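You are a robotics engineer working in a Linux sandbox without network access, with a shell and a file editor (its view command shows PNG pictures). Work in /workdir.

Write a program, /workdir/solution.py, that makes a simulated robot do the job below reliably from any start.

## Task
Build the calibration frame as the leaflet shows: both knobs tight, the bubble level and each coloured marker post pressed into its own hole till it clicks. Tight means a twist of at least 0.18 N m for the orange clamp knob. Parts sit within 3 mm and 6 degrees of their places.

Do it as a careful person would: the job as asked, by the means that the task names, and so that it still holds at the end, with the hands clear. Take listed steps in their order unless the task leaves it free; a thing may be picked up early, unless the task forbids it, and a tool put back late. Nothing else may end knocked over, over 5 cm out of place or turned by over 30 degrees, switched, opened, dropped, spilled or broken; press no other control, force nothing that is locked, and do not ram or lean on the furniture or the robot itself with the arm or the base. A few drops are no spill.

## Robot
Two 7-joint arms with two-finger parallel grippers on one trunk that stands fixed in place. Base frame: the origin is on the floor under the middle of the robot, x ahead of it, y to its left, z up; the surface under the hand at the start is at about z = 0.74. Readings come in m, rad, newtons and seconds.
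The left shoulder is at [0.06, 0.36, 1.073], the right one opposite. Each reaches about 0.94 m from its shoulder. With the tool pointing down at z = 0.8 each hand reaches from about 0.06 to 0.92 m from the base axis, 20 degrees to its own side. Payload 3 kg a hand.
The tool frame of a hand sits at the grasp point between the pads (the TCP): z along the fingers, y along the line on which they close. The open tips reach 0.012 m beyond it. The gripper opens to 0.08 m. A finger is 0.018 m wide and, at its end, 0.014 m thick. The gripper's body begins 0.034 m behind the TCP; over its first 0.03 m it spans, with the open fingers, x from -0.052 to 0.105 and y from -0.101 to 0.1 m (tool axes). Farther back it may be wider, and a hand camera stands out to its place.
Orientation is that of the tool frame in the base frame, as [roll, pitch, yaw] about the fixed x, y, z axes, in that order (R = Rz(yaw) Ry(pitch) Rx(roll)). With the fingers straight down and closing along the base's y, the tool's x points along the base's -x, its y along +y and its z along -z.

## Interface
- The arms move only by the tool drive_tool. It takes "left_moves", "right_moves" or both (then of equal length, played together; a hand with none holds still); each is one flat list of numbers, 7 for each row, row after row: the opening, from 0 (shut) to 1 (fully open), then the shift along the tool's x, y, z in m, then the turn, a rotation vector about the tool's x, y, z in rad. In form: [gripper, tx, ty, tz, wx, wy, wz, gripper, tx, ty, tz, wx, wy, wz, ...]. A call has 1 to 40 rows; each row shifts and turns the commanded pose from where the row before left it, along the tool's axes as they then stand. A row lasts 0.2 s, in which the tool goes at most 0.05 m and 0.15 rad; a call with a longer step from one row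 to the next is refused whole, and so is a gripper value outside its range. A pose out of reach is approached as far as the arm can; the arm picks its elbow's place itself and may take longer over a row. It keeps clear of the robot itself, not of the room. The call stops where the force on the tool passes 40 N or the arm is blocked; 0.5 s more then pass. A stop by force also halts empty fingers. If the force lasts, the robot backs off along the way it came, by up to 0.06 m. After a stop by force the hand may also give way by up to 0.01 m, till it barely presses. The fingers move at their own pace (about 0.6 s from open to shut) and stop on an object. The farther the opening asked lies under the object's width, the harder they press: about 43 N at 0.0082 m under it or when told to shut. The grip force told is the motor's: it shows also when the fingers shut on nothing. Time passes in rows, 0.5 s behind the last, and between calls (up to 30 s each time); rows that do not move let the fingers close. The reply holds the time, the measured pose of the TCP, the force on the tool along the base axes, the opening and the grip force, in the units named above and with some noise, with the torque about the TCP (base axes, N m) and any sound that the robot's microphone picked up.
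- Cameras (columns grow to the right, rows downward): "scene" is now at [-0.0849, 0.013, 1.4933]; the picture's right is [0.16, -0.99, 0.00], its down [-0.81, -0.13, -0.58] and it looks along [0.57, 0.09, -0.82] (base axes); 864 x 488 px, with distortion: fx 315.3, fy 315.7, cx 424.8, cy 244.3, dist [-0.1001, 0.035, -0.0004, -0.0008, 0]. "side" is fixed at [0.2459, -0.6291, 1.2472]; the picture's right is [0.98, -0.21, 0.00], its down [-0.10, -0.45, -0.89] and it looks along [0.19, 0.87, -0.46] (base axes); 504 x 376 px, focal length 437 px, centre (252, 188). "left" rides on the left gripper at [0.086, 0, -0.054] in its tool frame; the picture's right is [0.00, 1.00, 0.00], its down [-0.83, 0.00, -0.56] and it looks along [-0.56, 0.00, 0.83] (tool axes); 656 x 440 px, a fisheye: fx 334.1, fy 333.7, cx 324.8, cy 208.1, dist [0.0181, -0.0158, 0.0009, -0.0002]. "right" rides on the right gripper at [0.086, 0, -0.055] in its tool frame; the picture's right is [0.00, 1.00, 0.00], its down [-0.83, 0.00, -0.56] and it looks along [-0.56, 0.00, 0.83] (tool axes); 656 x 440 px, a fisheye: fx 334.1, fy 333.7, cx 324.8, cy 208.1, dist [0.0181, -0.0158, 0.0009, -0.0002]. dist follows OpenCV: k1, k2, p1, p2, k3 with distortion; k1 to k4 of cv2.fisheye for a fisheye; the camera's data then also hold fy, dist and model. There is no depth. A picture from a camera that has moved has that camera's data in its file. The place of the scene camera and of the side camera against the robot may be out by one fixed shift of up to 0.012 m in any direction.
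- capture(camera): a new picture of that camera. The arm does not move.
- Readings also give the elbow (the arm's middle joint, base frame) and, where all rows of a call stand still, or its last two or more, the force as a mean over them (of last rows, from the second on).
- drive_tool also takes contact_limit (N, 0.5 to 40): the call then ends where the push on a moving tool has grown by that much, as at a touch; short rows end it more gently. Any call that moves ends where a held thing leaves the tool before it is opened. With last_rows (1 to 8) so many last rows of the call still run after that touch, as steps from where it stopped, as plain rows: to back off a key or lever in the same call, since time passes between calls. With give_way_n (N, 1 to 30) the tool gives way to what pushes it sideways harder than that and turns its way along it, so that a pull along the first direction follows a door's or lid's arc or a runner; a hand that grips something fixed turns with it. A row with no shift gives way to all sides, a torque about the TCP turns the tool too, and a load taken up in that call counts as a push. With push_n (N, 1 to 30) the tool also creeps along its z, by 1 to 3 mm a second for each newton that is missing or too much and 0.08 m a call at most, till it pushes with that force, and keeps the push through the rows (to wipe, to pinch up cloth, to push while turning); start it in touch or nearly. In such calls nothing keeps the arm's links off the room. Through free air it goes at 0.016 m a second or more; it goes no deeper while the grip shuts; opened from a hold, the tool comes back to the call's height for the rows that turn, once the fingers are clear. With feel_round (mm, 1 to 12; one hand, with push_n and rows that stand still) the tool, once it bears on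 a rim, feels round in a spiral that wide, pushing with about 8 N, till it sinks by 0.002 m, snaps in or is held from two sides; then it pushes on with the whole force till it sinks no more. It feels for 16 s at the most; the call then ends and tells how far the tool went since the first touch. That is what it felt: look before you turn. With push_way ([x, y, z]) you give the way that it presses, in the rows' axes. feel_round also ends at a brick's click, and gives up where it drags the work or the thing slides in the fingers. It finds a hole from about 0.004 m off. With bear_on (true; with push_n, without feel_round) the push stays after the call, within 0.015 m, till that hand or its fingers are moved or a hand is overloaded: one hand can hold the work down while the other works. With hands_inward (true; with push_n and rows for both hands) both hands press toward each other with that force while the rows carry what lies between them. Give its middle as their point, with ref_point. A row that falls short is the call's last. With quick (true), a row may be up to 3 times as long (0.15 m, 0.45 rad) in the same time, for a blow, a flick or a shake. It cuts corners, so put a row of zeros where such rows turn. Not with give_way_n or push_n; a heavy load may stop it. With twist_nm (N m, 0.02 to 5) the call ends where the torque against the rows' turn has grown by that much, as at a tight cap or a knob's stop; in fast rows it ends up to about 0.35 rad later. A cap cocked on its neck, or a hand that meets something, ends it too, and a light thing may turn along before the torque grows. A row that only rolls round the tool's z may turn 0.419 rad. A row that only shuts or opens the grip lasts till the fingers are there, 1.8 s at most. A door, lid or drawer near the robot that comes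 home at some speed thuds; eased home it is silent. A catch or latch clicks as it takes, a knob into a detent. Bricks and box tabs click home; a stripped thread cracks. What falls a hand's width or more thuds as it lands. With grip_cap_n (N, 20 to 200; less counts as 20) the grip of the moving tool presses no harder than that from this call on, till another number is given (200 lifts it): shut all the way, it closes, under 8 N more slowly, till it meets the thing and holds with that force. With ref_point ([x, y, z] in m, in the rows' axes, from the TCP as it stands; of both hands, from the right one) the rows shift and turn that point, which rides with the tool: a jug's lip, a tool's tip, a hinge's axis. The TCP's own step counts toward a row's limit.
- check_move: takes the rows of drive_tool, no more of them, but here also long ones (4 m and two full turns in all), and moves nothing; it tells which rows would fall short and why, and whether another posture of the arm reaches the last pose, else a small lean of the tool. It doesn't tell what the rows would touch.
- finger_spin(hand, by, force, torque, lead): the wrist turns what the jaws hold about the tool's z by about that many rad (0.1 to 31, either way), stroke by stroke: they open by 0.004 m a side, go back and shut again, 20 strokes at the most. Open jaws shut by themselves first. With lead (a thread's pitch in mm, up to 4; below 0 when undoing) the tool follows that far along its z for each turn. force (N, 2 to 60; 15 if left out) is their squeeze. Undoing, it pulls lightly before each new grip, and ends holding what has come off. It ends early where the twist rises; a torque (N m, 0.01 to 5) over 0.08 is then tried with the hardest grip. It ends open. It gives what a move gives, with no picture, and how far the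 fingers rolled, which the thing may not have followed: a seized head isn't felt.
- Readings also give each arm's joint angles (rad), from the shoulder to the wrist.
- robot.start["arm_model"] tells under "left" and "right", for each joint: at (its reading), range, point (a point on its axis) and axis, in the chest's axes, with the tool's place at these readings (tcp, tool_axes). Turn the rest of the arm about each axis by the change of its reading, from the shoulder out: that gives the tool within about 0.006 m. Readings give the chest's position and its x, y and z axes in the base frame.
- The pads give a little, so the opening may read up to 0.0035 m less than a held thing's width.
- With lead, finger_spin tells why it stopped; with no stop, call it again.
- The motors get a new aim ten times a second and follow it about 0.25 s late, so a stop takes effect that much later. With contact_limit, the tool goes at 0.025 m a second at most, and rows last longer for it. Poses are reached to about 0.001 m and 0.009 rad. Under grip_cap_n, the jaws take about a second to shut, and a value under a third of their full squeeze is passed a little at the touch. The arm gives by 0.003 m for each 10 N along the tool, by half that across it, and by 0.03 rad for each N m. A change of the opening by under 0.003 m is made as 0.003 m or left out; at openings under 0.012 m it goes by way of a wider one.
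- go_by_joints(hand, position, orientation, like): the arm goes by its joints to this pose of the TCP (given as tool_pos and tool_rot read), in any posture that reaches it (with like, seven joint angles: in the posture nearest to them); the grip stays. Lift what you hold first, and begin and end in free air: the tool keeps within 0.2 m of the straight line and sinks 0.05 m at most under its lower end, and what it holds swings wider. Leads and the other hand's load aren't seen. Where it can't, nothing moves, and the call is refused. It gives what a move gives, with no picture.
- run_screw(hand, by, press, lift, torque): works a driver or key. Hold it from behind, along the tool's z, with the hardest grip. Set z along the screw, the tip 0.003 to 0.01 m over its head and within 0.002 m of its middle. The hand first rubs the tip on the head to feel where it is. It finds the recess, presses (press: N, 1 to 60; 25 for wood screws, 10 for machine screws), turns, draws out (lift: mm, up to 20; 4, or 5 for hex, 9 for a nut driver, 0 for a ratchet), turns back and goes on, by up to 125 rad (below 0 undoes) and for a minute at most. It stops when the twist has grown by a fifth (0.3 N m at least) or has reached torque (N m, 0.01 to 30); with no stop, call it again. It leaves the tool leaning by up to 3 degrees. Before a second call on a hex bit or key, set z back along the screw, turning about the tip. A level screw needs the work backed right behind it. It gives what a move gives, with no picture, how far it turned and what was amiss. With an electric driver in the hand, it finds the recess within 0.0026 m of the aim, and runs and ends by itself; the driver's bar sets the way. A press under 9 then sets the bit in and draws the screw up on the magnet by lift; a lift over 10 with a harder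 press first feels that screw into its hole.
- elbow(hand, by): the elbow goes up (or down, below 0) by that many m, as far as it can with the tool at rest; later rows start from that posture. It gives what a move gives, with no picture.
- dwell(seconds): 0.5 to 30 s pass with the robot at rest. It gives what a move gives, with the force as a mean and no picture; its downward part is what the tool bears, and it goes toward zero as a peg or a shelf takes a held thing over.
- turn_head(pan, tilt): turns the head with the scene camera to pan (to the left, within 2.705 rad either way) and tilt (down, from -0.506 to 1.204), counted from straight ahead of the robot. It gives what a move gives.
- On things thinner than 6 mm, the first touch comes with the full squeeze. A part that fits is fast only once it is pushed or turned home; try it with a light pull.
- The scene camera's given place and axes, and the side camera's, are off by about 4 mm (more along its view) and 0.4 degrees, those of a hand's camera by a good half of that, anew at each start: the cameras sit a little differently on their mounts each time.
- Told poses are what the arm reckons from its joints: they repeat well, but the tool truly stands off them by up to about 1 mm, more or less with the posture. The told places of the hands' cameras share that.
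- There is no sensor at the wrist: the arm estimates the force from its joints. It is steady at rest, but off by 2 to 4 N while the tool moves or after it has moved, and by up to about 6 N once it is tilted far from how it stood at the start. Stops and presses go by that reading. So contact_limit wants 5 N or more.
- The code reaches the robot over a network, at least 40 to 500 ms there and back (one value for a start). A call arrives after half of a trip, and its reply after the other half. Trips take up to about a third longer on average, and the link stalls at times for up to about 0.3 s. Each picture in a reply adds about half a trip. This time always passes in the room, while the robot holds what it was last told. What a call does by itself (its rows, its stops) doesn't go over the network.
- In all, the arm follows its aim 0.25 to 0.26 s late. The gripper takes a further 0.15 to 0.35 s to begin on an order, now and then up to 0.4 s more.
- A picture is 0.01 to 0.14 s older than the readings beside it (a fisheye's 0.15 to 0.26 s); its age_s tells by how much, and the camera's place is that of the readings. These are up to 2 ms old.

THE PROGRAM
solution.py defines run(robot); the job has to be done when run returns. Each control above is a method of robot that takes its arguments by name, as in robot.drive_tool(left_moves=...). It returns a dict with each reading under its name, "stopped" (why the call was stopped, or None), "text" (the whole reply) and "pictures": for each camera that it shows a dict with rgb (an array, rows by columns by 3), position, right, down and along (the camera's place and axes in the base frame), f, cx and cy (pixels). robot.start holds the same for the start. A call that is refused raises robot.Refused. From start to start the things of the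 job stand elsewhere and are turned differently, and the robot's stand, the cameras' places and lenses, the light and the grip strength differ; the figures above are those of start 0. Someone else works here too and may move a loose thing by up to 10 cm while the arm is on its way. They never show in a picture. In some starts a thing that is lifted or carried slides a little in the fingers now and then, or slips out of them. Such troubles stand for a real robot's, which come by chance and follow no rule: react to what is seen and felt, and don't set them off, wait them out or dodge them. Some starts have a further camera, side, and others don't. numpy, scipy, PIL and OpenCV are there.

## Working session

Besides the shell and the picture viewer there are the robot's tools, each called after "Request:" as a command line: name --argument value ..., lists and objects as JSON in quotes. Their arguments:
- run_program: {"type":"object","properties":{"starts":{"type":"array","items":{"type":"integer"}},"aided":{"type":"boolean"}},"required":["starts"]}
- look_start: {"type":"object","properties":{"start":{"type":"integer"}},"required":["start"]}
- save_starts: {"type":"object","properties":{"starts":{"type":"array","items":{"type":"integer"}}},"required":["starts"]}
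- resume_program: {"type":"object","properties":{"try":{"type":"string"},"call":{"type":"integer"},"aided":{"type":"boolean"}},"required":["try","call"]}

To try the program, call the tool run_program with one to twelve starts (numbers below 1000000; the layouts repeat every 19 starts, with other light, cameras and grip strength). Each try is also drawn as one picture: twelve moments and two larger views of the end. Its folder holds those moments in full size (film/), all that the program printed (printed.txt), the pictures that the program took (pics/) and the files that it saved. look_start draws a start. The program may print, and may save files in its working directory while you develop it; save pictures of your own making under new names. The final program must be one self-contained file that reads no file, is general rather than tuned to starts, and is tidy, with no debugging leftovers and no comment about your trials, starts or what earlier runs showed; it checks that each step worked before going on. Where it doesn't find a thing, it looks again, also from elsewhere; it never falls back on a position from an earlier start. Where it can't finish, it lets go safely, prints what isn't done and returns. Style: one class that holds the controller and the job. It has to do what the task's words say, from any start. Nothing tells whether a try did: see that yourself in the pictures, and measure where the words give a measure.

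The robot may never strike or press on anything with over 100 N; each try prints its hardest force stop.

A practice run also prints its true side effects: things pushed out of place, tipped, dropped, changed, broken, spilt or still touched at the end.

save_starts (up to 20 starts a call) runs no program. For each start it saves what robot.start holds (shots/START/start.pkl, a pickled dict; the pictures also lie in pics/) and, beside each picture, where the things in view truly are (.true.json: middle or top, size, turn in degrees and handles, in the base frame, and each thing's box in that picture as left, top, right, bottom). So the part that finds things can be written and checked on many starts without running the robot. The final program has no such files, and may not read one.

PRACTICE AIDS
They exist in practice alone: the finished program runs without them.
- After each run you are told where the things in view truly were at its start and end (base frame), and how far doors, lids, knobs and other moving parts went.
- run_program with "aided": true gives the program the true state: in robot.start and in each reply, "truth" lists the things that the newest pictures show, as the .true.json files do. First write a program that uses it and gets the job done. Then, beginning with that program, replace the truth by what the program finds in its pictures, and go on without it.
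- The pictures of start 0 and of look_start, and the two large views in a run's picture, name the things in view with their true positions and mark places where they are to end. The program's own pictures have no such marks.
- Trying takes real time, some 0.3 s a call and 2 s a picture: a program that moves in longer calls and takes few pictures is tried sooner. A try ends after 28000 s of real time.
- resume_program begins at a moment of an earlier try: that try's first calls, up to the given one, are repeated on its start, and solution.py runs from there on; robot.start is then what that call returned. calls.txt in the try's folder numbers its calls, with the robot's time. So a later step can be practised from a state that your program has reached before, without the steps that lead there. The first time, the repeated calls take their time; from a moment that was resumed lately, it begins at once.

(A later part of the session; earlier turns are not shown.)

```bash
cd /workdir; cat dev/b_vision.py
```

```text
# ---------------------------------------------------------------- pictures

SURE, FOUND, EXPECTED = 0.68, 0.48, 0.27

# What falls off across the edge of a thing of this colour; on a pearly thing it may also rise.
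EDGES = {
    "bright": lambda r, g, b, level: np.maximum.reduce([r, g, b]) * (3 * level + 0.06),
    "black": lambda r, g, b, level: -level,
    "dark": lambda r, g, b, level: -np.sqrt(level),
    "grey": lambda r, g, b, level: 2 * (b - r),
    "pearl": lambda r, g, b, level: 0.6 * np.sqrt(level),
    "white": lambda r, g, b, level: 2 * (b - r) + 1.5 * np.minimum(level, 0.3),
    "red": lambda r, g, b, level: 2 * (r - g),
    "orange": lambda r, g, b, level: 2 * (r - b),
    "wood": lambda r, g, b, level: 2 * (r - b),
    "yellow": lambda r, g, b, level: -6 * b,
    "lime": lambda r, g, b, level: 2 * (g - b),
    "green": lambda r, g, b, level: 3 * (g - r),
    "blue": lambda r, g, b, level: 2 * (b - r)}

# From 0 to 1, how much a tone looks like this colour.
COLOURS = {
    "table": lambda r, g, b, level: ramp(abs(b - r + 0.045) + abs(g - 1 / 3), 0.125, 0.09) * ramp(level, 0.12, 0.25),
    "black": lambda r, g, b, level: ramp(level, 0.2, 0.08),
    "dark": lambda r, g, b, level: ramp(level, 0.42, 0.24),
    "grey": lambda r, g, b, level: (ramp(b - r, 0.035, 0.08) * ramp(b, 0.65, 0.55) * ramp(g, 0.38, 0.34)
                                    * ramp(level, 0.08, 0.2)),
    "white": lambda *tone: np.maximum(COLOURS["grey"](*tone), 0.65 * COLOURS["table"](*tone)),
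    "red": lambda r, g, b, level: ramp(r - g, 0.25, 0.45) * ramp(g, 0.22, 0.17),
    "orange": lambda r, g, b, level: (ramp(r - g, 0.12, 0.24) * ramp(g, 0.32, 0.29) * ramp(g, 0.13, 0.18)
                                      * ramp(level, 0.03, 0.07)),
    "wood": lambda r, g, b, level: ramp(r - b, 0.12, 0.2) * ramp(abs(g - 0.335), 0.06, 0.035),
    "yellow": lambda r, g, b, level: ramp(g - b, 0.15, 0.28) * ramp(r - g, 0, 0.05) * ramp(g, 0.355, 0.385),
    "lime": lambda r, g, b, level: (ramp(g - r, 0.02, 0.1) * ramp(r - b, -0.02, 0.04)
                                    * ramp(level + 2 * np.maximum(g - r - 0.1, 0), 0.25, 0.45)),
    "green": lambda r, g, b, level: ramp(g - r, 0.15, 0.3) * ramp(g - b, 0.08, 0.2) * ramp(r, 0.3, 0.25),
    "blue": lambda r, g, b, level: ramp(b - g, 0.18, 0.35)}


def project(view, points):
    """Pixels of base-frame points in a fisheye view."""
    local = (points - view.eye[:3, 3]) @ view.eye[:3, :3]
    radius = norm(local[..., :2]) + 1e-12
    angle = np.arctan2(radius, local[..., 2])
    bent = angle * np.polyval(view.lens, np.minimum(angle * angle, 2))
    return local[..., :2] * (bent / radius)[..., None] * view.focal + view.middle


def rays_of(view, pixels):
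    offset = (pixels - view.middle) / view.focal
    bent = angle = norm(offset) + 1e-12
    for _ in range(4):
        angle = bent / np.polyval(view.lens, angle * angle)
    rays = np.concatenate([offset * (np.sin(angle) / bent)[..., None], np.cos(angle)[..., None]], -1)
    return rays @ view.eye[:3, :3].T


def sample(image, pixels, how=cv2.INTER_LINEAR):
    places = pixels.astype(np.float32).reshape(len(pixels), -1, 2)
    return cv2.remap(image, places, None, how).reshape(pixels.shape[:-1] + image.shape[2:])


def tones(view, pixels, how=cv2.INTER_LINEAR):
    """The shares of red, green and blue and the brightness at the pixels, told against the table top."""
    light = np.maximum(np.moveaxis(sample(view.light, pixels, how), -1, 0), 0)
    level = (light[0] + light[1] + light[2]) / 3
    return *((light + 0.02) / (3 * level + 0.06)), level


def free_pixels(view, blockers):
    """1 where the view reaches the table's level past the blockers, else 0."""
    rows, columns = view.size
    pixels = np.stack(np.meshgrid(np.arange(0, columns, 4), np.arange(0, rows, 4)), -1) + 1.5
    eye, rays = view.eye[:3, 3], rays_of(view, pixels)
    points = eye + rays * ((TABLE - eye[2]) / np.minimum(rays[..., 2], -0.05))[..., None]
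    free = ~hidden(points, eye, blockers, 0.002) & (norm(pixels - view.middle) < 1.02 * view.focal[0])
    return cv2.resize(free.astype(np.float32), (columns, rows), interpolation=cv2.INTER_NEAREST)


def table_colour(pixels):
    """The commonest colour among the brighter pixels."""
    pixels = pixels[pixels.mean(1) >= 0.25 * np.percentile(pixels.mean(1), 90)] + 1e-4
    tint = np.log(pixels[:, ::2] / pixels[:, 1:2])
    middle = np.median(tint, 0)
    for reach in (0.25, 0.15, 0.1):
        gaps = norm(tint - middle)
        near = gaps <= max(reach, gaps.min())
        middle = np.median(tint[near], 0)
    return np.median(pixels[near], 0)


def eye_of(picture):
    return pose(picture["position"], np.stack([picture[key] for key in ("right", "down", "along")], 1))


def make_view(picture, fix, blockers, table=None):
    """A hand camera's picture with its geometry and with its colours told against the table top."""
    view = SimpleNamespace(eye=eye_of(picture) @ fix, blockers=blockers, size=picture["rgb"].shape[:2],
                           focal=np.array([picture["f"], picture["fy"]]), lens=[*picture["dist"][::-1], 1.0],
                           middle=np.array([picture["cx"], picture["cy"]]) - 0.5)
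    view.free = free_pixels(view, view.blockers)
    light = cv2.GaussianBlur((picture["rgb"].astype(np.float32) / 255) ** 2.2, (0, 0), 0.7)
    view.table = table_colour(light[::4, ::4][view.free[::4, ::4] > 0]) if table is None else table
    view.light = light / view.table
    return view


def solids_of(poses, left_out=None):
    return [(frame, SHAPES[name].solids) for name, frame in without(poses, left_out).items()]


def masked(views, poses):
    """The views without the pixels that these things cover."""
    return [changed(view, free=view.free * free_pixels(view, solids_of(poses))) for view in views]


# ---------------------------------------------------------------- searching by colour

def shown(views, probe, frames, blockers=()):
    """The share of a probe's visible points that look as they should, for each of the frames."""
    count, heights = probe.points.shape[:2]
    points = carry(frames, probe.points.reshape(-1, 3)).reshape(-1, count, heights, 3)
    total = weight = 0
    for view in views:
        pixels = project(view, points)
        if probe.test == "step":
            value = ramp(EDGES[probe.colour](*tones(view, pixels)) @ (1, -1), 0.03, 0.09)
        else:
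            value = COLOURS[probe.colour](*tones(view, pixels))
            value = 1 - value.min(-1) if probe.test == "lacks" else value.max(-1)
        free = (sample(view.free, pixels) * ~hidden(points, view.eye[:3, 3], blockers, 0.001)).min(-1)
        if probe.test == "faces":
            free *= (unit(view.eye[:3, 3] - frames[:, :3, 3]) * frames[:, :3, 2]).sum(1, keepdims=True) > 0.2
        total, weight = total + (free * value).sum(-1), weight + free.sum(-1)
    return (total + (0.06 if probe.test == "lacks" else 0.03) * count) / (weight + 0.12 * count)


def likeness(views, name, frames, others=None):
    """From 0 to 1, how well the part's colours match the pictures at each of the frames."""
    blockers = solids_of(others or {}, name)
    body, second, *rest = (shown(views, probe, frames, blockers) for probe in SHAPES[name].probes)
    if name in ARMS:
        rings, on_its_back = 0.4 * np.mean(rest[1:], 0), frames[:, 2, 2] < -0.5
        return np.sqrt(body * rest[0]) * second * np.where(on_its_back, 0.75 - rings, 0.6 + rings)
    if name == "fallen level":
        return body * second * (0.7 + 0.3 * rest[0])
    return body * np.prod([second, *rest], 0) ** (1 / (1 + len(rest)))


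def poses_of(states, rest):
    """Poses from rows of x, y, z, yaw, pitch and roll."""
    frames = flat(*states[:, :3].T)
    frames[:, :3, :3] = Rotation.from_euler("ZYX", states[:, 3:]).as_matrix()
    return frames @ rest


def search(views, name, cells, perched=False):
    """The likeliest poses of a thing over these cells: at rest on the table, or perched on something."""
    shape, found = SHAPES[name], []
    key = shape.probes[0]._replace(points=shape.probes[0].points[:1])
    size = norm(np.ptp(cloud(name), axis=0))
    pitch = np.clip(size / 20, 0.005, 0.015)
    yaws = np.arange(0, 2 * np.pi, min(3 * pitch / size, 0.26))
    if name in (*KNOBS, "fallen level") or name == "level" and not perched:
        yaws = np.zeros(1)
    elif name in LEAFLETS:
        yaws = np.linspace(-0.7, 0.7, 15)
    turn = 2 * pitch / size
    steps = grid((0, -pitch, pitch), (0, -pitch, pitch), [0], (0, -turn, turn) if len(yaws) > 1 else [0], [0], [0])
    turns, rises, scales = grid(yaws, [0], [0]), np.zeros(1), (1, 0.7, 0.5, 0.3, 0.15)
    if perched:
        steps = np.random.default_rng(0).normal(size=(200, 6)) * (np.arange(200) > 0)[:, None]
        steps *= (pitch / 2, pitch / 2, pitch / 2, turn * (len(yaws) > 1), turn, 0.2 * (name not in POSTS))
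        turns = grid(yaws, (0, 0.5, 1.0) if name == "level" else (0, -0.25, 0.25), [0])
        rises, scales = 0.008 * np.arange(5), np.geomspace(1, 0.15, 10)

    def key_heat(frames):
        return sum(shown([view], key, frames) > 0.5 for view in views) / 5 if perched else shown(views, key, frames)

    for rest in shape.rests + [SAME] * (perched and name in POSTS):
        anchor = carry(rest, key.points[0, 0])
        rest, spots = moved(rest, -anchor), np.vstack([cells + (anchor[2] + rise) * EZ for rise in rises])
        heat = np.concatenate([key_heat(flat(*part.T) @ rest) for part in np.array_split(spots, 4 * len(rises))])
        seeds = spots[np.argsort(-heat)[:np.count_nonzero(heat > 0.3)]]
        seeds = seeds[np.sort(np.unique(np.round(seeds / pitch), axis=0, return_index=True)[1])[:500]]
        if not len(seeds):
            continue
        states = np.c_[np.repeat(seeds, len(turns), 0), np.tile(turns, (len(seeds), 1))]
        some = views[::1 + (len(states) * len(views) > 40000)]
        scores = np.concatenate([likeness(some, name, poses_of(states[first:first + 8000], rest))
                                 for first in range(0, len(states), 8000)])
        for _ in range(6):
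            state = states[scores.argmax()]
            scores[(norm(states[:, :2] - state[:2]) < 3 * pitch) & (np.abs(wrap(states[:, 3] - state[3])) < 0.5)] = -1
            for scale in scales:
                tries = state + scale * steps
                values = likeness(views, name, poses_of(tries, rest))
                state = tries[values.argmax()]
            found.append((values.max(), poses_of(state[None], rest)[0]))
    return [frame for _, frame in sorted(found, key=lambda entry: -entry[0])[:2 + len(shape.rests)]]


# ---------------------------------------------------------------- fitting edges

def silhouette(solid, eye):
    """The outline of one solid as seen from the eye, all in the frame of its part."""
    sight, half, marks = eye - solid.centre, solid.half, []
    if solid.kind == "ball":
        axis, slant = unit(sight), min(half[0] / norm(sight), 1)
        across = unit(np.cross(axis, np.eye(3)[np.abs(axis).argmin()]))
        ring = spokes(36) @ np.stack([across, np.cross(axis, across), axis])
        outward = ring * np.sqrt(1 - slant ** 2) + axis * slant
        return [Mark(solid.colour, solid.centre + half[0] * outward, np.cross(axis, ring), outward)]
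    if solid.kind == "rod":
        facing = np.arctan2(sight[1], sight[0])
        wide = np.arccos(min(half[0] / (norm(sight[:2]) + 1e-9), 1))
        for end in (-1, 1):
            limits = (wide, 2 * np.pi - wide) if end * sight[2] > half[2] else (-wide, wide)
            ring = spokes(int(np.ptp(limits) * 5) + 1, *np.add(limits, facing))
            rim = circle(solid.colour, solid.centre + end * half[2] * EZ, half[0], ring)
            marks.append(rim._replace(outward=unit(ring + end * EZ)))
            if wide > 0.3:
                outward = spokes(1, facing + end * wide, facing + end * wide)[0]
                middle = solid.centre + half[0] * outward
                marks.append(line(solid.colour, middle - half[2] * EZ, middle + half[2] * EZ, outward))
        return marks
    for axis, signs in product(range(3), product((-1, 1), repeat=2)):
        others = [axis - 1, axis - 2]
        if (sight[others] * signs > half[others]).sum() == 1:
            outward = np.zeros(3)
            outward[others] = signs
            middle, reach = solid.centre + outward * half, np.eye(3)[axis] * (half - 0.002)
            marks.append(line(solid.colour, middle - reach, middle + reach, unit(outward)))
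    return marks


def visible_edges(name, eye):
    """The marks and outlines of a part that its own body neither hides nor backs."""
    shape, marks = SHAPES[name], []
    for mark in shape.marks:
        if name in LEAFLETS or eye[2] > mark.points[0, 2]:
            above = [solid for solid in shape.solids if solid.centre[2] - solid.half[2] > mark.points[0, 2] - 1e-6]
            marks.append((mark, ~hidden(mark.points, eye, [(SAME, above if name == "corner" else [])])))
    for solid in shape.solids:
        for mark in silhouette(solid, eye) if solid.colour else []:
            keep = np.ones(len(mark.points), bool)
            for other in shape.solids:
                near, far = span(other, eye, mark.points - eye, 0.0008)
                contrasts = other.kind == "ball" and solid.colour != "white"
                keep &= (near >= far) | (other is solid) | (contrasts & (near > 1))
            marks.append((mark, keep))
    return [Mark(mark.colour, *(part[keep] for part in mark[1:])) for mark, keep in marks if keep.any()]


def find_edges(view, name, frame, reach, blockers):
    """Pairs each visible edge point of the part with the strongest step across it in the picture.

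    Each row holds the point, its gap from the step in pixels, how that gap grows as the point
    moves, the step's strength and the number of its colour.
    """
    rows, steps = [np.zeros((0, 9))], np.arange(-reach - 2, reach + 2.01, 0.5)
    for mark in visible_edges(name, carry(inverse(frame), view.eye[:3, 3])):
        points = carry(frame, mark.points)
        pixels, *shifted = project(view, points + 1e-4 * np.eye(4, 3, -1)[:, None])
        flow = np.stack([(other - pixels) / 1e-4 for other in shifted], -1)
        along, outward = ((flow @ (ways @ frame[:3, :3].T)[..., None])[..., 0] for ways in mark[2:])
        normals = unit(along)[:, ::-1] * (1, -1)
        normals *= np.sign((normals * outward).sum(1, keepdims=True))
        across = pixels[:, None] + steps[:, None] * normals[:, None]
        profile = EDGES[mark.colour](*tones(view, across, cv2.INTER_CUBIC))
        slope = -2 * gaussian_filter1d(profile, 1.5, axis=1, order=1)[:, 3:-3]
        slope = np.abs(slope) if mark.colour == "pearl" else slope
        best = (slope * (1 - 0.4 * (steps[3:-3] / reach) ** 2))[:, 1:-1].argmax(1) + 1
        before, top, after = (slope[np.arange(len(best)), best + k] for k in (-1, 0, 1))
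        peak = np.clip(0.25 * (before - after) / np.minimum(before - 2 * top + after, -1e-9), -1, 1)
        strength = 0.7 * ramp(top, 0.008, 0.05) if mark.colour in ("grey", "white") else ramp(top, 0.008, 0.1)
        inside = (pixels > 4).all(1) & (pixels < np.array(view.size[::-1]) - 5).all(1)
        inside &= norm(pixels - view.middle) < 1.02 * view.focal[0]
        rows.append(np.c_[points, -steps[3:-3][best] - peak, (normals[:, None] @ flow)[:, 0], strength,
                          np.full(len(best), list(EDGES).index(mark.colour))][inside])
    rows = np.vstack(rows)
    return rows[~hidden(rows[:, :3], view.eye[:3, 3], view.blockers + blockers)]


def motion_slopes(edges, centre):
    """How the edges' gaps grow with a shift of their part and with a turn of it about the centre."""
    return np.hstack([edges[:, 4:7], np.cross(edges[:, :3] - centre, edges[:, 4:7])])


def solve(edges, slopes, state, slack, reach):
    """One robust least-squares step; each colour's edges may also lie a little in or out."""
    kinds = edges[:, 8:] == np.unique(edges[:, 8])
    gaps, slopes = edges[:, 3] - slopes @ state, np.hstack([slopes, kinds])
    values, prior = np.r_[state, np.zeros(kinds.shape[1])], np.eye(slopes.shape[1]) / 0.4 ** 2
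    prior[:len(state), :len(state)] = np.linalg.inv(slack)
    for scale in np.geomspace(reach, max(0.5, reach / 6), 6):
        weighted = slopes.T * edges[:, 7] / (1 + ((gaps + slopes @ values) / scale) ** 2)
        values = np.linalg.solve(weighted @ slopes + prior, -weighted @ gaps)
    return values[:len(state)], (np.abs(gaps + slopes @ values) < 1.2) & (edges[:, 7] > 0.15)


def displaced(frame, centre, state):
    return pose(centre + state[:3], state[3:]) @ pose(-centre) @ frame


def spread(shifts, turns, axes=SAME[:3, :3]):
    """The covariance of a pose that may shift and turn by so much along and about the axes."""
    both = np.kron(np.eye(2), axes)
    return both @ np.diag(np.square([*shifts, *turns])) @ both.T


RESTING = spread((0.004, 0.004, 0.0002), (0.002, 0.002, 0.08))
PERCHED = spread([0.004] * 3, [0.08] * 3)


def align(views, parts, others, slack=RESTING, centre=None, reaches=(10, 5, 3, 2)):
    """Moves the parts as one onto their edges; gives how well these match, up to 1, and the new poses."""
    if centre is None:
        centre = np.mean([carry(frame, middle_of(name)) for name, frame in parts.items()], 0)
    state, good, poses = np.zeros(6), [False], parts
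    for reach in reaches:
        edges = np.vstack([find_edges(view, name, frame, reach, solids_of(others | poses, name))
                           for view in views for name, frame in poses.items()])
        if len(edges) < 12:
            break
        state, good = solve(edges, motion_slopes(edges, centre + state[:3]), state, slack, reach)
        poses = {name: displaced(frame, centre, state) for name, frame in parts.items()}
    return 0.4 + 0.6 * ramp(np.mean(good), 0.1, 0.7), poses


def fit(views, parts, others, trust=0.0, **options):
    """Aligns the parts; gives a score up to 1 and their new poses. Edges alone can score as much as the trust."""
    match, poses = align(views, parts, others, **options)
    colours = max(likeness(views, name, frame[None], others | poses)[0] for name, frame in poses.items())
    return match * (trust + (1 - trust) * colours), poses


def held_fit(views, name, start, slack, centre):
    """The score and pose of a part in the fingers, which may show in front of them."""
    match, poses = align(views, {name: start}, {}, slack, centre, (7, 4, 2, 2))
    whole = [changed(view, free=np.ones_like(view.free)) for view in views]
    share = shown(whole, SHAPES[name].probes[0], poses[name][None], views[0].blockers)[0]
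    return match ** 2 * (0.2 + 0.8 * share), poses[name]


def play_of(name, tool, play=None):
    """How far a held part may be off: by play across and along the fingers and in pitch about the pads."""
    usual = (0.0006, 0.0006, 0.04 if by_ball(name) else 0.008) if name in POSTS else (0.0008, 0.0015, 0.03)
    across, along, pitch = play or usual
    return spread((across, 0.0005, along), (0.005, pitch, 0.005), tool[:3, :3])


def find_held(views, name, tool, expected, slack):
    """Looks for a held part that may have slid down in the pads or swung down about them."""
    pad = carry(tool, PAD)
    lever = np.cross(EZ, carry(expected, middle_of(name)) - pad) @ tool[:3, 1]
    swings = (0, 0.06, 0.12) if name in ARMS else np.arange(0, 1.1, 0.15) if abs(lever) > 0.008 else [0]
    fits = []
    for slide, swing in product(0.004 * np.arange(8 if name in POSTS and is_upright(expected) else 3), swings):
        start = displaced(expected, pad, np.r_[-slide * EZ, np.sign(lever) * swing * tool[:3, 1]])
        score, frame = held_fit(views, name, start, slack, pad)
        fits.append((score - 10 * min(slide, 0.008) - 0.05 * swing, frame))
    return max(fits, key=lambda entry: entry[0])


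def best_fit(views, name, starts, others, **options):
    """The score and pose of the best among the fits from these starts."""
    fits = [fit(views, {name: start}, others, **options) for start in starts]
    score, poses = max(fits, key=lambda entry: entry[0], default=(0, {}))
    return score, poses.get(name)


def find(views, name, cells, others, perched=False, least=FOUND):
    """The pose of a thing over these cells, clear of the others, or None."""
    alike = {other: frame for other, frame in others.items() if SHAPES[other].probes[0].colour == SHAPES[name].probes[0].colour
             or other in LEAFLETS}
    starts = search(masked(views, alike if perched else others), name, cells, perched)
    score, frame = best_fit(views, name, starts, others, slack=PERCHED if perched else RESTING)
    return frame if score > least else None


def calibrate(views, poses):
    """The error of a hand camera's mount that makes its views agree on the hand's pads and on the resting parts."""
    names = list(poses)
    centres = [carry(poses[name], middle_of(name)) for name in names]
    slack = np.kron(np.eye(len(names) + 1), RESTING)
    slack[:6, :6] = spread((0.002, 0.002, 0.004), [0.005] * 3)
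    state, eyes = np.zeros(len(slack)), [view.eye for view in views]
    for reach in (22, 12, 6, 4, 2, 2):
        found, slopes = [], []
        for view in views:
            pads = find_edges(changed(view, blockers=[]), "pads", view.tool @ DOWN, reach, [])
            for k, name in enumerate([None, *names] if reach < 10 else [None]):
                own, edges = slice(6 * k, 6 * k + 6), pads
                if name:
                    frame = displaced(poses[name], centres[k - 1], state[own])
                    edges = find_edges(view, name, frame, reach, solids_of(poses, name))
                rows = np.zeros((len(edges), len(state)))
                rows[:, own] = motion_slopes(edges, centres[k - 1])
                rows[:, :6] = -motion_slopes(edges, view.eye[:3, 3]) @ np.kron(np.eye(2), view.eye[:3, :3])
                found.append(edges)
                slopes.append(rows)
        state, _ = solve(np.vstack(found), np.vstack(slopes), state, slack, reach)
        for view, eye in zip(views, eyes):
            view.eye = eye @ pose(state[:3], state[3:6])
    return pose(state[:3], state[3:6])


# ---------------------------------------------------------------- the table top

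CELL, ORIGIN, EXTENT = 0.005, np.array([0.15, -0.85]), (200, 340)
CELLS = np.c_[ORIGIN + CELL * grid(*map(np.arange, EXTENT)), np.full(np.prod(EXTENT), TABLE)]


def bare_share(views):
    """For each cell, the share of the views that show bare table there; NaN where none shows it."""
    total = weight = 0
    for view in views:
        pixels = project(view, CELLS.reshape(*EXTENT, 3))
        free = sample(view.free, pixels)
        total, weight = total + free * COLOURS["table"](*tones(view, pixels)), weight + free
    return total / np.where(weight > 0.5, weight, np.nan)


def opened(mask, size):
    return cv2.morphologyEx(mask.astype(np.uint8), cv2.MORPH_OPEN, np.ones((size, size)))


def table_depth(views):
    """How far each cell lies inside the table's outline."""
    contours, _ = cv2.findContours(opened(bare_share(views) > 0.7, 5), cv2.RETR_EXTERNAL, cv2.CHAIN_APPROX_SIMPLE)
    top = np.zeros(EXTENT, np.uint8)
    if contours:
        cv2.fillConvexPoly(top, cv2.convexHull(max(contours, key=cv2.contourArea)), 1)
    return CELL * distance_transform_edt(top)


def cell_of(points, pitch=CELL):
    index = np.rint((points[..., :2] - ORIGIN) / pitch).astype(int)
    return tuple(np.clip(index[..., axis], 0, round(EXTENT[axis] * CELL / pitch) - 1) for axis in (0, 1))


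def distances(poses, above=0.0):
    """For each cell, how far it is from whatever of these things stands higher than so much."""
    empty = np.ones(EXTENT, bool)
    empty[0, 0] = False
    for name, frame in poses.items():
        points = carry(frame, cloud(name))
        empty[cell_of(points[points[:, 2] > TABLE + above])] = False
    return CELL * distance_transform_edt(empty)


def seated_fit(views, name, seat, others):
    """The score and pose of a part on its seat; a knob may still be up on its thread."""
    slack, start = RESTING, seat
    if name in KNOBS:
        slack, start = spread((0.0007, 0.0007, 0.005), [0.005] * 3), moved(seat, THREAD / 2 * EZ)
    score, frame = best_fit(views, name, [start], others, slack=slack, reaches=(7, 4, 2))
    return score * (norm(carry(frame, middle_of(name)) - carry(start, middle_of(name))) < 0.007), frame


def find_corner(views, cells, others, placed):
    """The pose of the corner piece, or None. Once arms cover it, they lead the way to it."""
    clear, arms, fits = masked(views, others), [arm for arm in ARMS if arm in placed], [(FOUND, None)]
    starts = search(clear, "corner", cells)
    starts += [frame @ inverse(seat_of(arm)) for arm in arms for frame in search(clear, arm, cells) if is_upright(frame)]
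    for start in starts:
        score, frame = best_fit(views, "corner", [start], others | assembled(start, placed))
        whole = others | assembled(frame, placed)
        if score > EXPECTED / 2:
            fits.append((score + sum(seated_fit(views, arm, whole[arm], whole)[0] for arm in arms), frame))
    return max(fits, key=lambda entry: entry[0])[1]


def take_stock(views, placed):
    """Everything the views show: the things' poses, which placed parts are on their seats, the table and clutter."""
    poses, depth = {}, table_depth(views)
    cells = CELLS[(depth.ravel() > 0) & (CELLS[:, 0] < 1.0) & (CELLS[:, 1] > -0.62)]
    scene = SimpleNamespace(poses=poses, fitted=[], depth=depth)

    def note(name, frame):
        if frame is not None:
            poses[name] = frame

    back = CELLS[np.abs(CELLS[:, 0] - 0.8) < 0.22]
    for name in LEAFLETS:
        note(name, find(views, name, back, poses))
        if name in poses:
            back = back[norm(back - poses[name][:3, 3]) > 0.35]
            x, y, _ = carry(inverse(poses[name] @ inverse(SHAPES[name].rests[0])), cells).T
            cells = cells[(x < 0) | (np.abs(y) > 0.22)]
    note("rack", find(views, "rack", cells, poses))
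    for perched, least in ((False, SURE), (False, FOUND), (True, FOUND), (True, FOUND)):
        if "corner" not in poses:
            note("corner", find_corner(views, cells, poses, placed))
        if "corner" not in poses and perched:
            note("corner", find(views, "corner", cells, poses, perched))
        for name in [name for name in PARTS if (name in placed or name in KNOBS) and name not in scene.fitted]:
            if "corner" in poses and KNOBS.get(name, base_of(name)) in ("corner", *scene.fitted):
                expected = assembled(poses["corner"], placed) | poses
                score, frame = seated_fit(views, name, poses[base_of(name)] @ seat_of(name), expected)
                if score > EXPECTED:
                    poses[name] = frame
                    scene.fitted.append(name)
        for name in POSTS:
            if name not in poses and "rack" in poses:
                holes = [poses["rack"] @ pose((x, 0, RACK_TOP - PIN)) for x in RACK_HOLES]
                score, frame = best_fit(views, name, holes, poses, reaches=(4, 2))
                note(name, frame if score > EXPECTED else None)
        for name in PARTS:
            note(name, None if name in poses else find(views, name, cells, poses, perched, least))
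        if {"corner", *PARTS} <= set(poses):
            break
    note("level", None if "level" in poses else find(views, "fallen level", cells, poses, least=(SURE + FOUND) / 2))
    strange = (bare_share(masked(views, poses)) < 0.3) & (depth > 0.02) & (distances(poses) > 0.025)
    scene.clutter = opened(strange, 3)
    return scene
```

```bash
cd /workdir; cat dev/c_plan.py
```

```text
# ---------------------------------------------------------------- grips

Grip = namedtuple("Grip", "tools width opening fits cost upright", defaults=[True])
Plan = namedtuple("Plan", "cost picker grip pick placer place")

TILTS = (0.0, 0.26, -0.26, 0.52, -0.44, 0.78)
STROKE_SPINS = 4
PLAY, WIDEST = 0.014, 0.08
NO_PLAN = Plan(np.inf, None, None, None, None, None)


def low_tools(x, floor, yaws, tilt):
    """Tool poses that pinch above x with the fingertips at the floor's height."""
    height = floor + 0.004 * np.cos(tilt) + 0.009 * abs(np.sin(tilt))
    return flat(x, 0, height, yaws) @ DOWN @ pose(turn=tilt * EY) @ pose(-0.008 * EZ)


def lying_grips(name):
    """A lying post is handed over by its collar. Its ball, ends and pin serve to lay it elsewhere."""
    length, level = POSTS[name][2], inverse(SHAPES[name].rests[0])
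    places = [(0.0145, 0, 0.0146, play, TILTS, cost) for play, cost in ((PLAY, 0), (0.008, 1))]
    places += [(length - BALL, off, 2 * BALL, PLAY, TILTS, 1) for off in (0, -0.4, 0.4)]
    places += [(length / 2, np.pi / 2, length, min(PLAY, WIDEST - length), TILTS, 1.5)] * (length < WIDEST - 0.008)
    places += [(-0.001, off, 0.0056, 0.009, TILTS[:5], 4) for off in (0, -0.25, 0.25)]
    return [Grip(level @ low_tools(x, 0.0015, [yaw + flip], tilt), width, width + play,
                 x == 0.0145 and flip == tilt == 0, cost + abs(tilt), False)
            for x, yaw, width, play, tilts, cost in places for flip in (0, np.pi) for tilt in tilts]


def upright_grips(name):
    """An upright post is held by its stem under the ball, or by the ball if the stem is too short."""
    ball_height = POSTS[name][2] - BALL
    height, width, tilts = ball_height - 0.021, 0.008, TILTS[:5]
    if by_ball(name):
        height, width, tilts = ball_height, 2 * BALL, TILTS[:1]
    return [Grip(flat(0, 0, height, SPINS) @ DOWN @ pose(turn=tilt * EY) @ pose(-0.0035 * EZ),
                 width, 2 * BALL + PLAY, True, 4 * abs(tilt)) for tilt in tilts]


def fallen_grips(name):
    """An arm on its side or back is taken far from its holes, where the other hand will take it over."""
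    *sides, back = SHAPES[name].rests[1:]
    thick = BAR_TOP - PLATE if name == "long arm" else BAR_TOP
    holds = [(rest, low_tools(0.168, 0.005, [yaw], np.cos(yaw) * tilt), thick, 1 + tilt)
             for rest, yaw, tilt in product(sides, (0, np.pi), (0, 0.26, 0.52))]
    holds += [(back, low_tools(x, 0.002, [yaw], tilt), 2 * BAR_HALF, 2 - tilt + (x < 0.1))
              for x, yaw, tilt in product((0.04, 0.125, 0.168), (0, np.pi), (0.35, -0.2))]
    return [Grip(inverse(rest) @ moved(tools, carry(rest, (BAR_TOP - width / 2) * EZ) * EY),
                 width, width + PLAY, False, cost, False) for rest, tools, width, cost in holds]


@lru_cache(None)
def grips_of(name, upright=True):
    """The ways to hold a part; a grip's tool poses, in the part's frame, differ by spins of a round part."""
    if name in POSTS:
        return upright_grips(name) if upright else lying_grips(name)
    if name == "corner":
        return [Grip(low_tools(0, PLATE + 0.0018, [yaw], tilt), 0.037, 0.037 + PLAY, True, 8 * abs(tilt))
                for yaw in (-np.pi / 4, 3 * np.pi / 4) for tilt in TILTS[:4]]
    if name in ARMS and not upright:
        return fallen_grips(name)
    if name in ARMS:
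        return [Grip(low_tools(x, PLATE + 0.0018, [yaw], tilt), 0.026, 0.026 + PLAY, x < 0.09 and tilt < 0.6, 3 * abs(tilt))
                for x in (0.078, 0.125, ARMS[name][0] - 0.035) for yaw in (0, np.pi) for tilt in TILTS]
    floor, width = (0.0135, 0.026) if name == "level" else (0.0025, WHEEL)
    return [Grip(low_tools(0, 0.0025 if tilt else floor, SPINS, tilt), width, width + PLAY, tilt == 0, abs(tilt))
            for tilt in TILTS]


# ---------------------------------------------------------------- reach and clearance

FINE = 0.0025
CLUTTER_HEIGHT = 0.08
ON_SITE = 0.012
SHOULDERS = {hand: np.array([0.06, 0.36 * SIDE[hand], 1.073]) for hand in HANDS}
PARKED = {hand: pose((0.3, 0.55 * SIDE[hand], 1.1)) @ DOWN for hand in HANDS}


def posture(hand, tools):
    """For tool poses: the distance from shoulder to wrist, the last joint's twist and the tool's heading."""
    along = tools[..., :3, 2]
    arm = tools[..., :3, 3] - 0.207 * along - SHOULDERS[hand]
    outward = arm * (1, 1, 0)
    outward = unit(outward - along * (outward * along).sum(-1, keepdims=True))
    twist = np.arctan2(*(-(outward * tools[..., :3, axis]).sum(-1) for axis in (1, 0)))
    twist = wrap(twist + SIDE[hand] * np.pi / 4)
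    return norm(arm - 0.088 * outward), twist, twist + np.arctan2(arm[..., 1], arm[..., 0])


@lru_cache(None)
def hand_cloud(opening):
    fingers = [skin(solid, 0.007) for solid in finger_solids(opening)]
    return np.vstack(fingers + [skin(solid, 0.02, 0.003) for solid in PALM + CAMERA])


def relief(scene, left_out=()):
    """Two height maps of what stands on the table: with a narrow and with a wide margin."""
    heights = np.kron(scene.clutter, np.full((2, 2), CLUTTER_HEIGHT)).astype(np.float32)
    for name, frame in scene.poses.items():
        if name not in left_out:
            points = carry(frame, cloud(name))
            np.maximum.at(heights, cell_of(points, FINE), (points[:, 2] - TABLE).astype(np.float32))
    return [TABLE + cv2.dilate(heights + np.float32(above) * (heights > 0), cv2.getStructuringElement(shape, (size, size)))
            for shape, size, above in ((cv2.MORPH_RECT, 3, 0.001), (cv2.MORPH_ELLIPSE, 11, 0.006))]


def intrusion(heights, frames, points):
    """How deep the points of each frame reach into the height map."""
    points = carry(frames, points)
    return (heights[cell_of(points, FINE)] - points[..., 2]).max(-1)


def effort(scene, maps, hand, tools, opening, watched=None):
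    """What speaks against each tool pose; infinite where the hand can't get there."""
    stretch, twist, _ = posture(hand, tools)
    cost = 2 * ramp(stretch, 0.66, 0.708) + (twist / 2.6) ** 4 + ramp(-SIDE[hand] * tools[:, 1, 3], 0, 0.3)
    cost[(np.abs(stretch - 0.504) > 0.204) | (np.abs(twist) > 2.6)] = np.inf
    for heights, penalty in zip(maps, (np.inf, 1.5)):
        possible = np.flatnonzero(np.isfinite(cost))
        cost[possible[intrusion(heights, tools[possible], hand_cloud(opening)) > 0]] += penalty
    if watched is not None:
        sight = watched + np.linspace(0.1, 1, 20)[:, None, None] * (carry(tools, (0.086, 0, -0.075)) - watched)
        cost += (maps[1][cell_of(sight, FINE)] > sight[..., 2]).any(0)
    for tried_hand, tried in scene.failures:
        if tried_hand == hand:
            cost += 3 * ((norm(tools[:, :3, 3] - tried[:3, 3]) < 0.02) & (norm(tools[:, :3, 0] - tried[:3, 0]) < 0.4))
    return cost


def best_tool(scene, maps, hand, name, frame, grip, sweep=0):
    """The cost and the best spin of a grip on a part at this pose, with room to turn by so many spins."""
    watched = carry(frame, 0.02 * EZ if name in POSTS else middle_of(name) + 0.01 * EZ)
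    costs = effort(scene, maps, hand, frame @ grip.tools, grip.opening, watched)
    costs = np.mean([np.roll(costs, k) for k in range(sweep + 1)], 0)
    return costs.min(), grip.tools[costs.argmin()]


# ---------------------------------------------------------------- plans

def cheapest(plans):
    return min([NO_PLAN, *plans], key=lambda plan: plan.cost)


def picks_of(scene, name, fitting=False):
    """The feasible ways to take a part from where it is, as (cost, hand, grip, tool)."""
    frame, maps = scene.poses[name], relief(scene, [name])
    for grip, hand in product(grips_of(name, is_upright(frame)), HANDS):
        if grip.fits or not fitting:
            cost, tool = best_tool(scene, maps, hand, name, frame, grip)
            if np.isfinite(cost):
                yield cost + grip.cost, hand, grip, tool


def turns_over(name, grip):
    """Whether a part held like this can be passed to the other hand."""
    return name in ARMS or grip.fits and (not grip.upright or grip.cost == 0)


def plan_carry(scene, name, picks, goal, left_out=(), sweep=0):
    """The best way to bring a part to the goal; a post changes hands if it has to stand up or lie down."""
    maps, plans = relief(scene, [name, *left_out]), []
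    for pick_cost, picker, grip, pick in picks:
        placer, final = picker, grip
        if is_upright(goal) != grip.upright:
            placer, final = OTHER[picker], grips_of(name, not grip.upright)[0]
        if final is grip or turns_over(name, grip):
            cost, place = best_tool(scene, maps, placer, name, goal, final, sweep)
            plans.append(Plan(pick_cost + cost, picker, grip, pick, placer, place))
    return cheapest(plans)


def plan_meeting(scene, name, tools):
    """A pose for a part at which the hands, with these tool poses in its frame, lean towards each other."""
    left, right = (tools[hand][:3, 2] for hand in HANDS)
    across, up, maps = unit(right - left), -unit(left + right), relief(scene, [name])
    places = grid(np.arange(0.42, 0.68, 0.03), np.arange(-0.15, 0.25, 0.03), TABLE + np.arange(0.09, 0.24, 0.02))
    frames = flat(*places.T) @ pose(turn=np.stack([np.cross(across, up), across, up])) @ pose(-middle_of(name) * EX)
    costs = 12 * places[:, 2] + 6 * ramp(scene.depth[cell_of(places)], 0.15, 0.03) + 2 * np.abs(places[:, 1])
    costs += 1.5 * ramp(distances(without(scene.poses, name))[cell_of(places)], 0.07, 0)
    costs += sum(effort(scene, maps, hand, moved(frames @ tools[hand], -0.015 * EZ), 0.04) for hand in HANDS)
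    costs[intrusion(maps[1], frames, cloud(name, 0.02)) > -0.015] = np.inf
    if np.isinf(costs.min()):
        raise RuntimeError(f"there is no room to pass the {name} from hand to hand")
    return frames[costs.argmin()]


def plan_fit(scene, name, picks=None):
    """The best way to bring a part straight to its seat."""
    picks = picks_of(scene, name, fitting=True) if picks is None else picks
    seat = scene.poses[base_of(name)] @ seat_of(name)
    return plan_carry(scene, name, picks, seat, ("corner", KNOBS.get(name)), STROKE_SPINS * (name in KNOBS))


def with_pose(scene, poses):
    return changed(scene, poses=scene.poses | poses)


def best_apart(states, costs, count, apart):
    """The cheapest (x, y, yaw) states that are not close to each other."""
    for _ in range(count):
        if np.isfinite(costs.min()):
            state = states[costs.argmin()]
            near = norm(states[:, :2] - state[:2]) + 0.15 * np.abs(wrap(states[:, 2] - state[2])) < apart
            yield costs.min(), state
            costs = np.where(near, np.inf, costs)


def room_on(scene, poses, rim=0.02):
    """For each cell, how far it is from these things, from clutter and from the table's rim."""
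    return np.minimum.reduce([distances(poses), scene.depth - rim, CELL * distance_transform_edt(scene.clutter == 0)])


def plan_aside(scene, name, picks, rest):
    """A free place on the table from which a part can be fitted, and the way to lay it there."""
    whole = assembled(scene.site)
    others = without(scene.poses, name)
    room = np.minimum(room_on(scene, others), distances(whole))
    yaws = SPINS[::3 if name in ARMS or rest[2, 2] < 0.99 else 24]
    states = grid(np.arange(0.3, 0.85, 0.02), np.arange(-0.5, 0.6, 0.02), yaws)
    frames = flat(states[:, 0], states[:, 1], TABLE, states[:, 2]) @ rest
    free, middles = room[cell_of(carry(frames, cloud(name, 0.03)))].min(1), carry(frames, middle_of(name))
    tall = distances(others | whole, 0.05)[cell_of(middles)]
    costs = np.where(free < 0.025, np.inf, 3 * ramp(free, 0.06, 0.025) + 2 * ramp(tall, 0.13, 0.05) + strain(middles))
    costs += 2 * norm(middles - scene.poses[name][:3, 3])
    options, built = [(NO_PLAN, None)], {part: whole[part] for part in ("corner", *PARTS[:PARTS.index(name)])}
    for cost, (x, y, yaw) in best_apart(states, costs, 24, 0.07):
        spot = flat(x, y, TABLE, yaw) @ rest
        plan = plan_carry(scene, name, picks, spot)
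        if np.isfinite(plan.cost):
            onward = min(plan_fit(with_pose(scene, built | {name: spot}), name).cost, 20)
            options.append((plan._replace(cost=cost + plan.cost + onward), spot))
    return min(options, key=lambda option: option[0].cost)


def plan_righting(scene):
    """How to lay the fallen level down tilted as far as a hand can lean, so that it tips onto its next face."""
    frame, maps, options = scene.poses["level"], relief(scene, ["level"]), []
    centre, level = carry(frame, middle_of("level")), grips_of("level")[0]
    headings = np.arctan2(frame[1, 2], frame[0, 2]) + SPINS[::2 if lean_of(frame) > 3 else 12]
    for hand, tilt in product(HANDS, TILTS):
        tools = moved(low_tools(0, 0.0025, headings, tilt), (*centre[:2], max(centre[2] - 0.013, TABLE)))
        costs = effort(scene, maps, hand, tools, level.opening, centre)
        for (tool, cost), last in product(zip(tools, costs), (min(TILTS), max(TILTS))):
            turn = np.clip(last - tilt, -lean_of(frame), lean_of(frame)) * tool[:3, 1]
            tipped = displaced(frame, centre, np.r_[0 * EZ, turn])
            options.append((cost + 8 * lean_of(tipped), hand, inverse(frame) @ tool, tipped))
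    cost, hand, pick, tipped = min(options, key=lambda option: option[0])
    rest = moved(tipped, -np.r_[centre[:2], carry(tipped, cloud("level"))[:, 2].min()])
    grip = level._replace(tools=flat(0, 0, 0, SPINS) @ pick, fits=False, upright=is_upright(rest))
    return plan_aside(scene, "level", [(cost, hand, grip, pick)], rest)


def plan_drag(scene, name):
    """How shut fingertips, bearing on a part, can draw it out into the open: (cost, hand, tool, shift)."""
    points, maps, shifts = carry(scene.poses[name], cloud(name)), relief(scene, [name]), 0.04 * spokes(24)
    passed = points + np.linspace(0.2, 1, 5)[:, None, None, None] * shifts[:, None]
    room = room_on(scene, without(scene.poses, name))[cell_of(passed)]
    shift = shifts[np.sqrt(np.clip(room, 0, 0.1)).mean((0, 2)).argmax()]
    spots = CELLS[distances({name: scene.poses[name]}).ravel() < 0.006]
    tools = flat(spots[:, :1], spots[:, 1:2], TABLE + 0.012, SPINS[::2]).reshape(-1, 4, 4) @ DOWN
    tops = intrusion(relief(scene, without(scene.poses, name))[0], tools, grid([0], (-0.006, 0, 0.006), [0.012]))
    tools, options = moved(tools, tops[:, None] * EZ)[tops > 0.4 * tops.max()], []
    for hand in HANDS:
        costs = sum(effort(scene, maps, hand, moved(tools, share * shift), 0) for share in (0, 0.5, 1))
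        costs += 100 * norm(tools[:, :2, 3] - points.mean(0)[:2]) - 200 * tools[:, 2, 3]
        options.append((costs.min(), hand, tools[costs.argmin()], shift))
    return min(options, key=lambda option: option[0])


def strain(points):
    """How hard it is for the farther of the two hands to get to the points."""
    farther = np.max([norm((points - shoulder)[..., :2]) for shoulder in SHOULDERS.values()], 0)
    return np.square(ramp(farther, 0.62, 1.02)) * 4


def plan_tightening(scene):
    """One hand holds the long arm's end while the other turns the knobs: (cost, holder, hold, tools by knob)."""
    options, arm = [(np.inf, None, None, None)], scene.poses["long arm"]
    holds = np.vstack([low_tools(0.228, PLATE + 0.0018, [yaw], tilt)
                       for yaw, tilt in ((0, 0.44), (0, 0.7), (np.pi, -0.26), (np.pi, -0.44), (0, -0.44), (np.pi, 0.7))])
    maps, share = relief(scene, ("corner", *ARMS, *KNOBS)), np.linspace(0, 1, 20)[:, None]
    for holder in HANDS:
        turner = OTHER[holder]
        turns = {knob: best_tool(scene, maps, turner, knob, scene.poses[knob], grips_of(knob)[0], STROKE_SPINS)
                 for knob in KNOBS}
        lanes = cKDTree(np.vstack([(1 - share) * scene.poses[knob][:2, 3] + share * end[:2] for knob in KNOBS
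                                   for end in (SHOULDERS[turner], PARKED[turner][:2, 3])]))
        for hold, cost in zip(holds, effort(scene, maps, holder, arm @ holds, 2 * BAR_HALF + PLAY)):
            forearm = (1 - share) * carry(arm @ hold, -0.22 * EZ) + share * SHOULDERS[holder]
            gap = min(lanes.query(carry(arm @ hold, hand_cloud(0.04))[::3, :2])[0].min() - 0.12,
                      lanes.query(forearm[:, :2])[0].min() - 0.17)
            if gap > 0:
                cost += 2 * ramp(gap, 0.02, 0) + sum(turn[0] for turn in turns.values())
                options.append((cost, holder, hold, {knob: turn[1] for knob, turn in turns.items()}))
    return min(options, key=lambda option: option[0])


@lru_cache(None)
def footprint(name):
    """Points in the corner's frame that must be clear of this part before it is its turn."""
    earlier = assembled(SAME, [arm for arm in ARMS if PARTS.index(arm) < PARTS.index(name)])
    points = [carry(frame, cloud(part, 0.02)) for part, frame in earlier.items()]
    jaws = grid((0.07, 0.085, 0.228), (-0.04, -0.027, 0.027, 0.04), [0])
    points += [carry(earlier[arm], jaws[jaws[:, 0] < ARMS[arm][0]]) for arm in ARMS if arm in earlier]
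    return np.unique(np.round(np.vstack(points) * (1, 1, 0), 3), axis=0)


def in_the_way(scene, name, sites, margin):
    """Whether a loose part lies where the frame is to be, for each of these poses of the corner."""
    return distances({name: scene.poses[name]})[cell_of(carry(sites, footprint(name)))].min(-1) < margin


def site_cost(scene, site):
    """What it takes to build the frame with the corner at this pose, step by step."""
    cost, whole = 0.0, assembled(site)
    gone = {name: pose((2, 2, TABLE)) for name in PARTS if in_the_way(scene, name, site, 0.018)}
    if gap_between(site, scene.poses["corner"]) > ON_SITE:
        cost += plan_carry(with_pose(scene, gone), "corner", picks_of(scene, "corner"), site).cost
    scene = with_pose(scene, gone | {"corner": site})
    for name in PARTS:
        if np.isinf(cost):
            break
        step = plan_fit(scene, name).cost
        if np.isinf(step):
            step = plan_fit(scene, name, [(4, hand, grips_of(name)[0], None) for hand in HANDS]).cost
            if name not in gone:
                step += 6 * (name in POSTS and is_upright(scene.poses[name])) + 6 * (not any(picks_of(scene, name)))
        scene = with_pose(scene, {name: whole[name]})
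        cost += step + (plan_tightening(scene)[0] if name == "second knob" else 0)
    return cost


def plan_site(scene):
    """Where to put the corner piece so that the frame can be built with the least trouble."""
    corner = scene.poses["corner"]
    states = np.vstack([[*corner[:2, 3], yaw_of(corner)], grid(np.arange(0.32, 0.8, 0.015), np.arange(-0.15, 0.45, 0.015), SPINS)])
    sites = flat(states[:, 0], states[:, 1], TABLE, states[:, 2])
    fixed = {name: frame for name, frame in scene.poses.items() if name in (*LEAFLETS, "rack")}
    room = room_on(scene, fixed, 0.01)
    work = carry(sites, np.array([frame[:3, 3] for name, frame in assembled(SAME).items() if name not in ARMS]))
    costs = strain(work).sum(1) / 2 + ramp(distances(scene.poses, 0.07)[cell_of(work)], 0.13, 0.06).sum(1)
    costs += 3 * ramp(np.abs(np.cos(states[:, 2])), 0.6, 1) + 3 * norm(states[:, :2] - corner[:2, 3])
    costs[room[cell_of(carry(sites, footprint("level")))].min(1) < 0.02] = np.inf
    keep = np.isfinite(costs)
    for name in PARTS:
        costs[keep] += 4 * in_the_way(scene, name, sites[keep], 0.018)
    costs[0] -= 1
    best = (np.inf, None)
    for rank, (_, (x, y, yaw)) in enumerate(best_apart(states, costs, 60, 0.045)):
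        if rank >= 12 and np.isfinite(best[0]):
            break
        site = flat(x, y, TABLE, yaw)
        best = min(best, (site_cost(scene, site) + 3 * norm(site[:3, 3] - corner[:3, 3]), site), key=lambda entry: entry[0])
    return best
```

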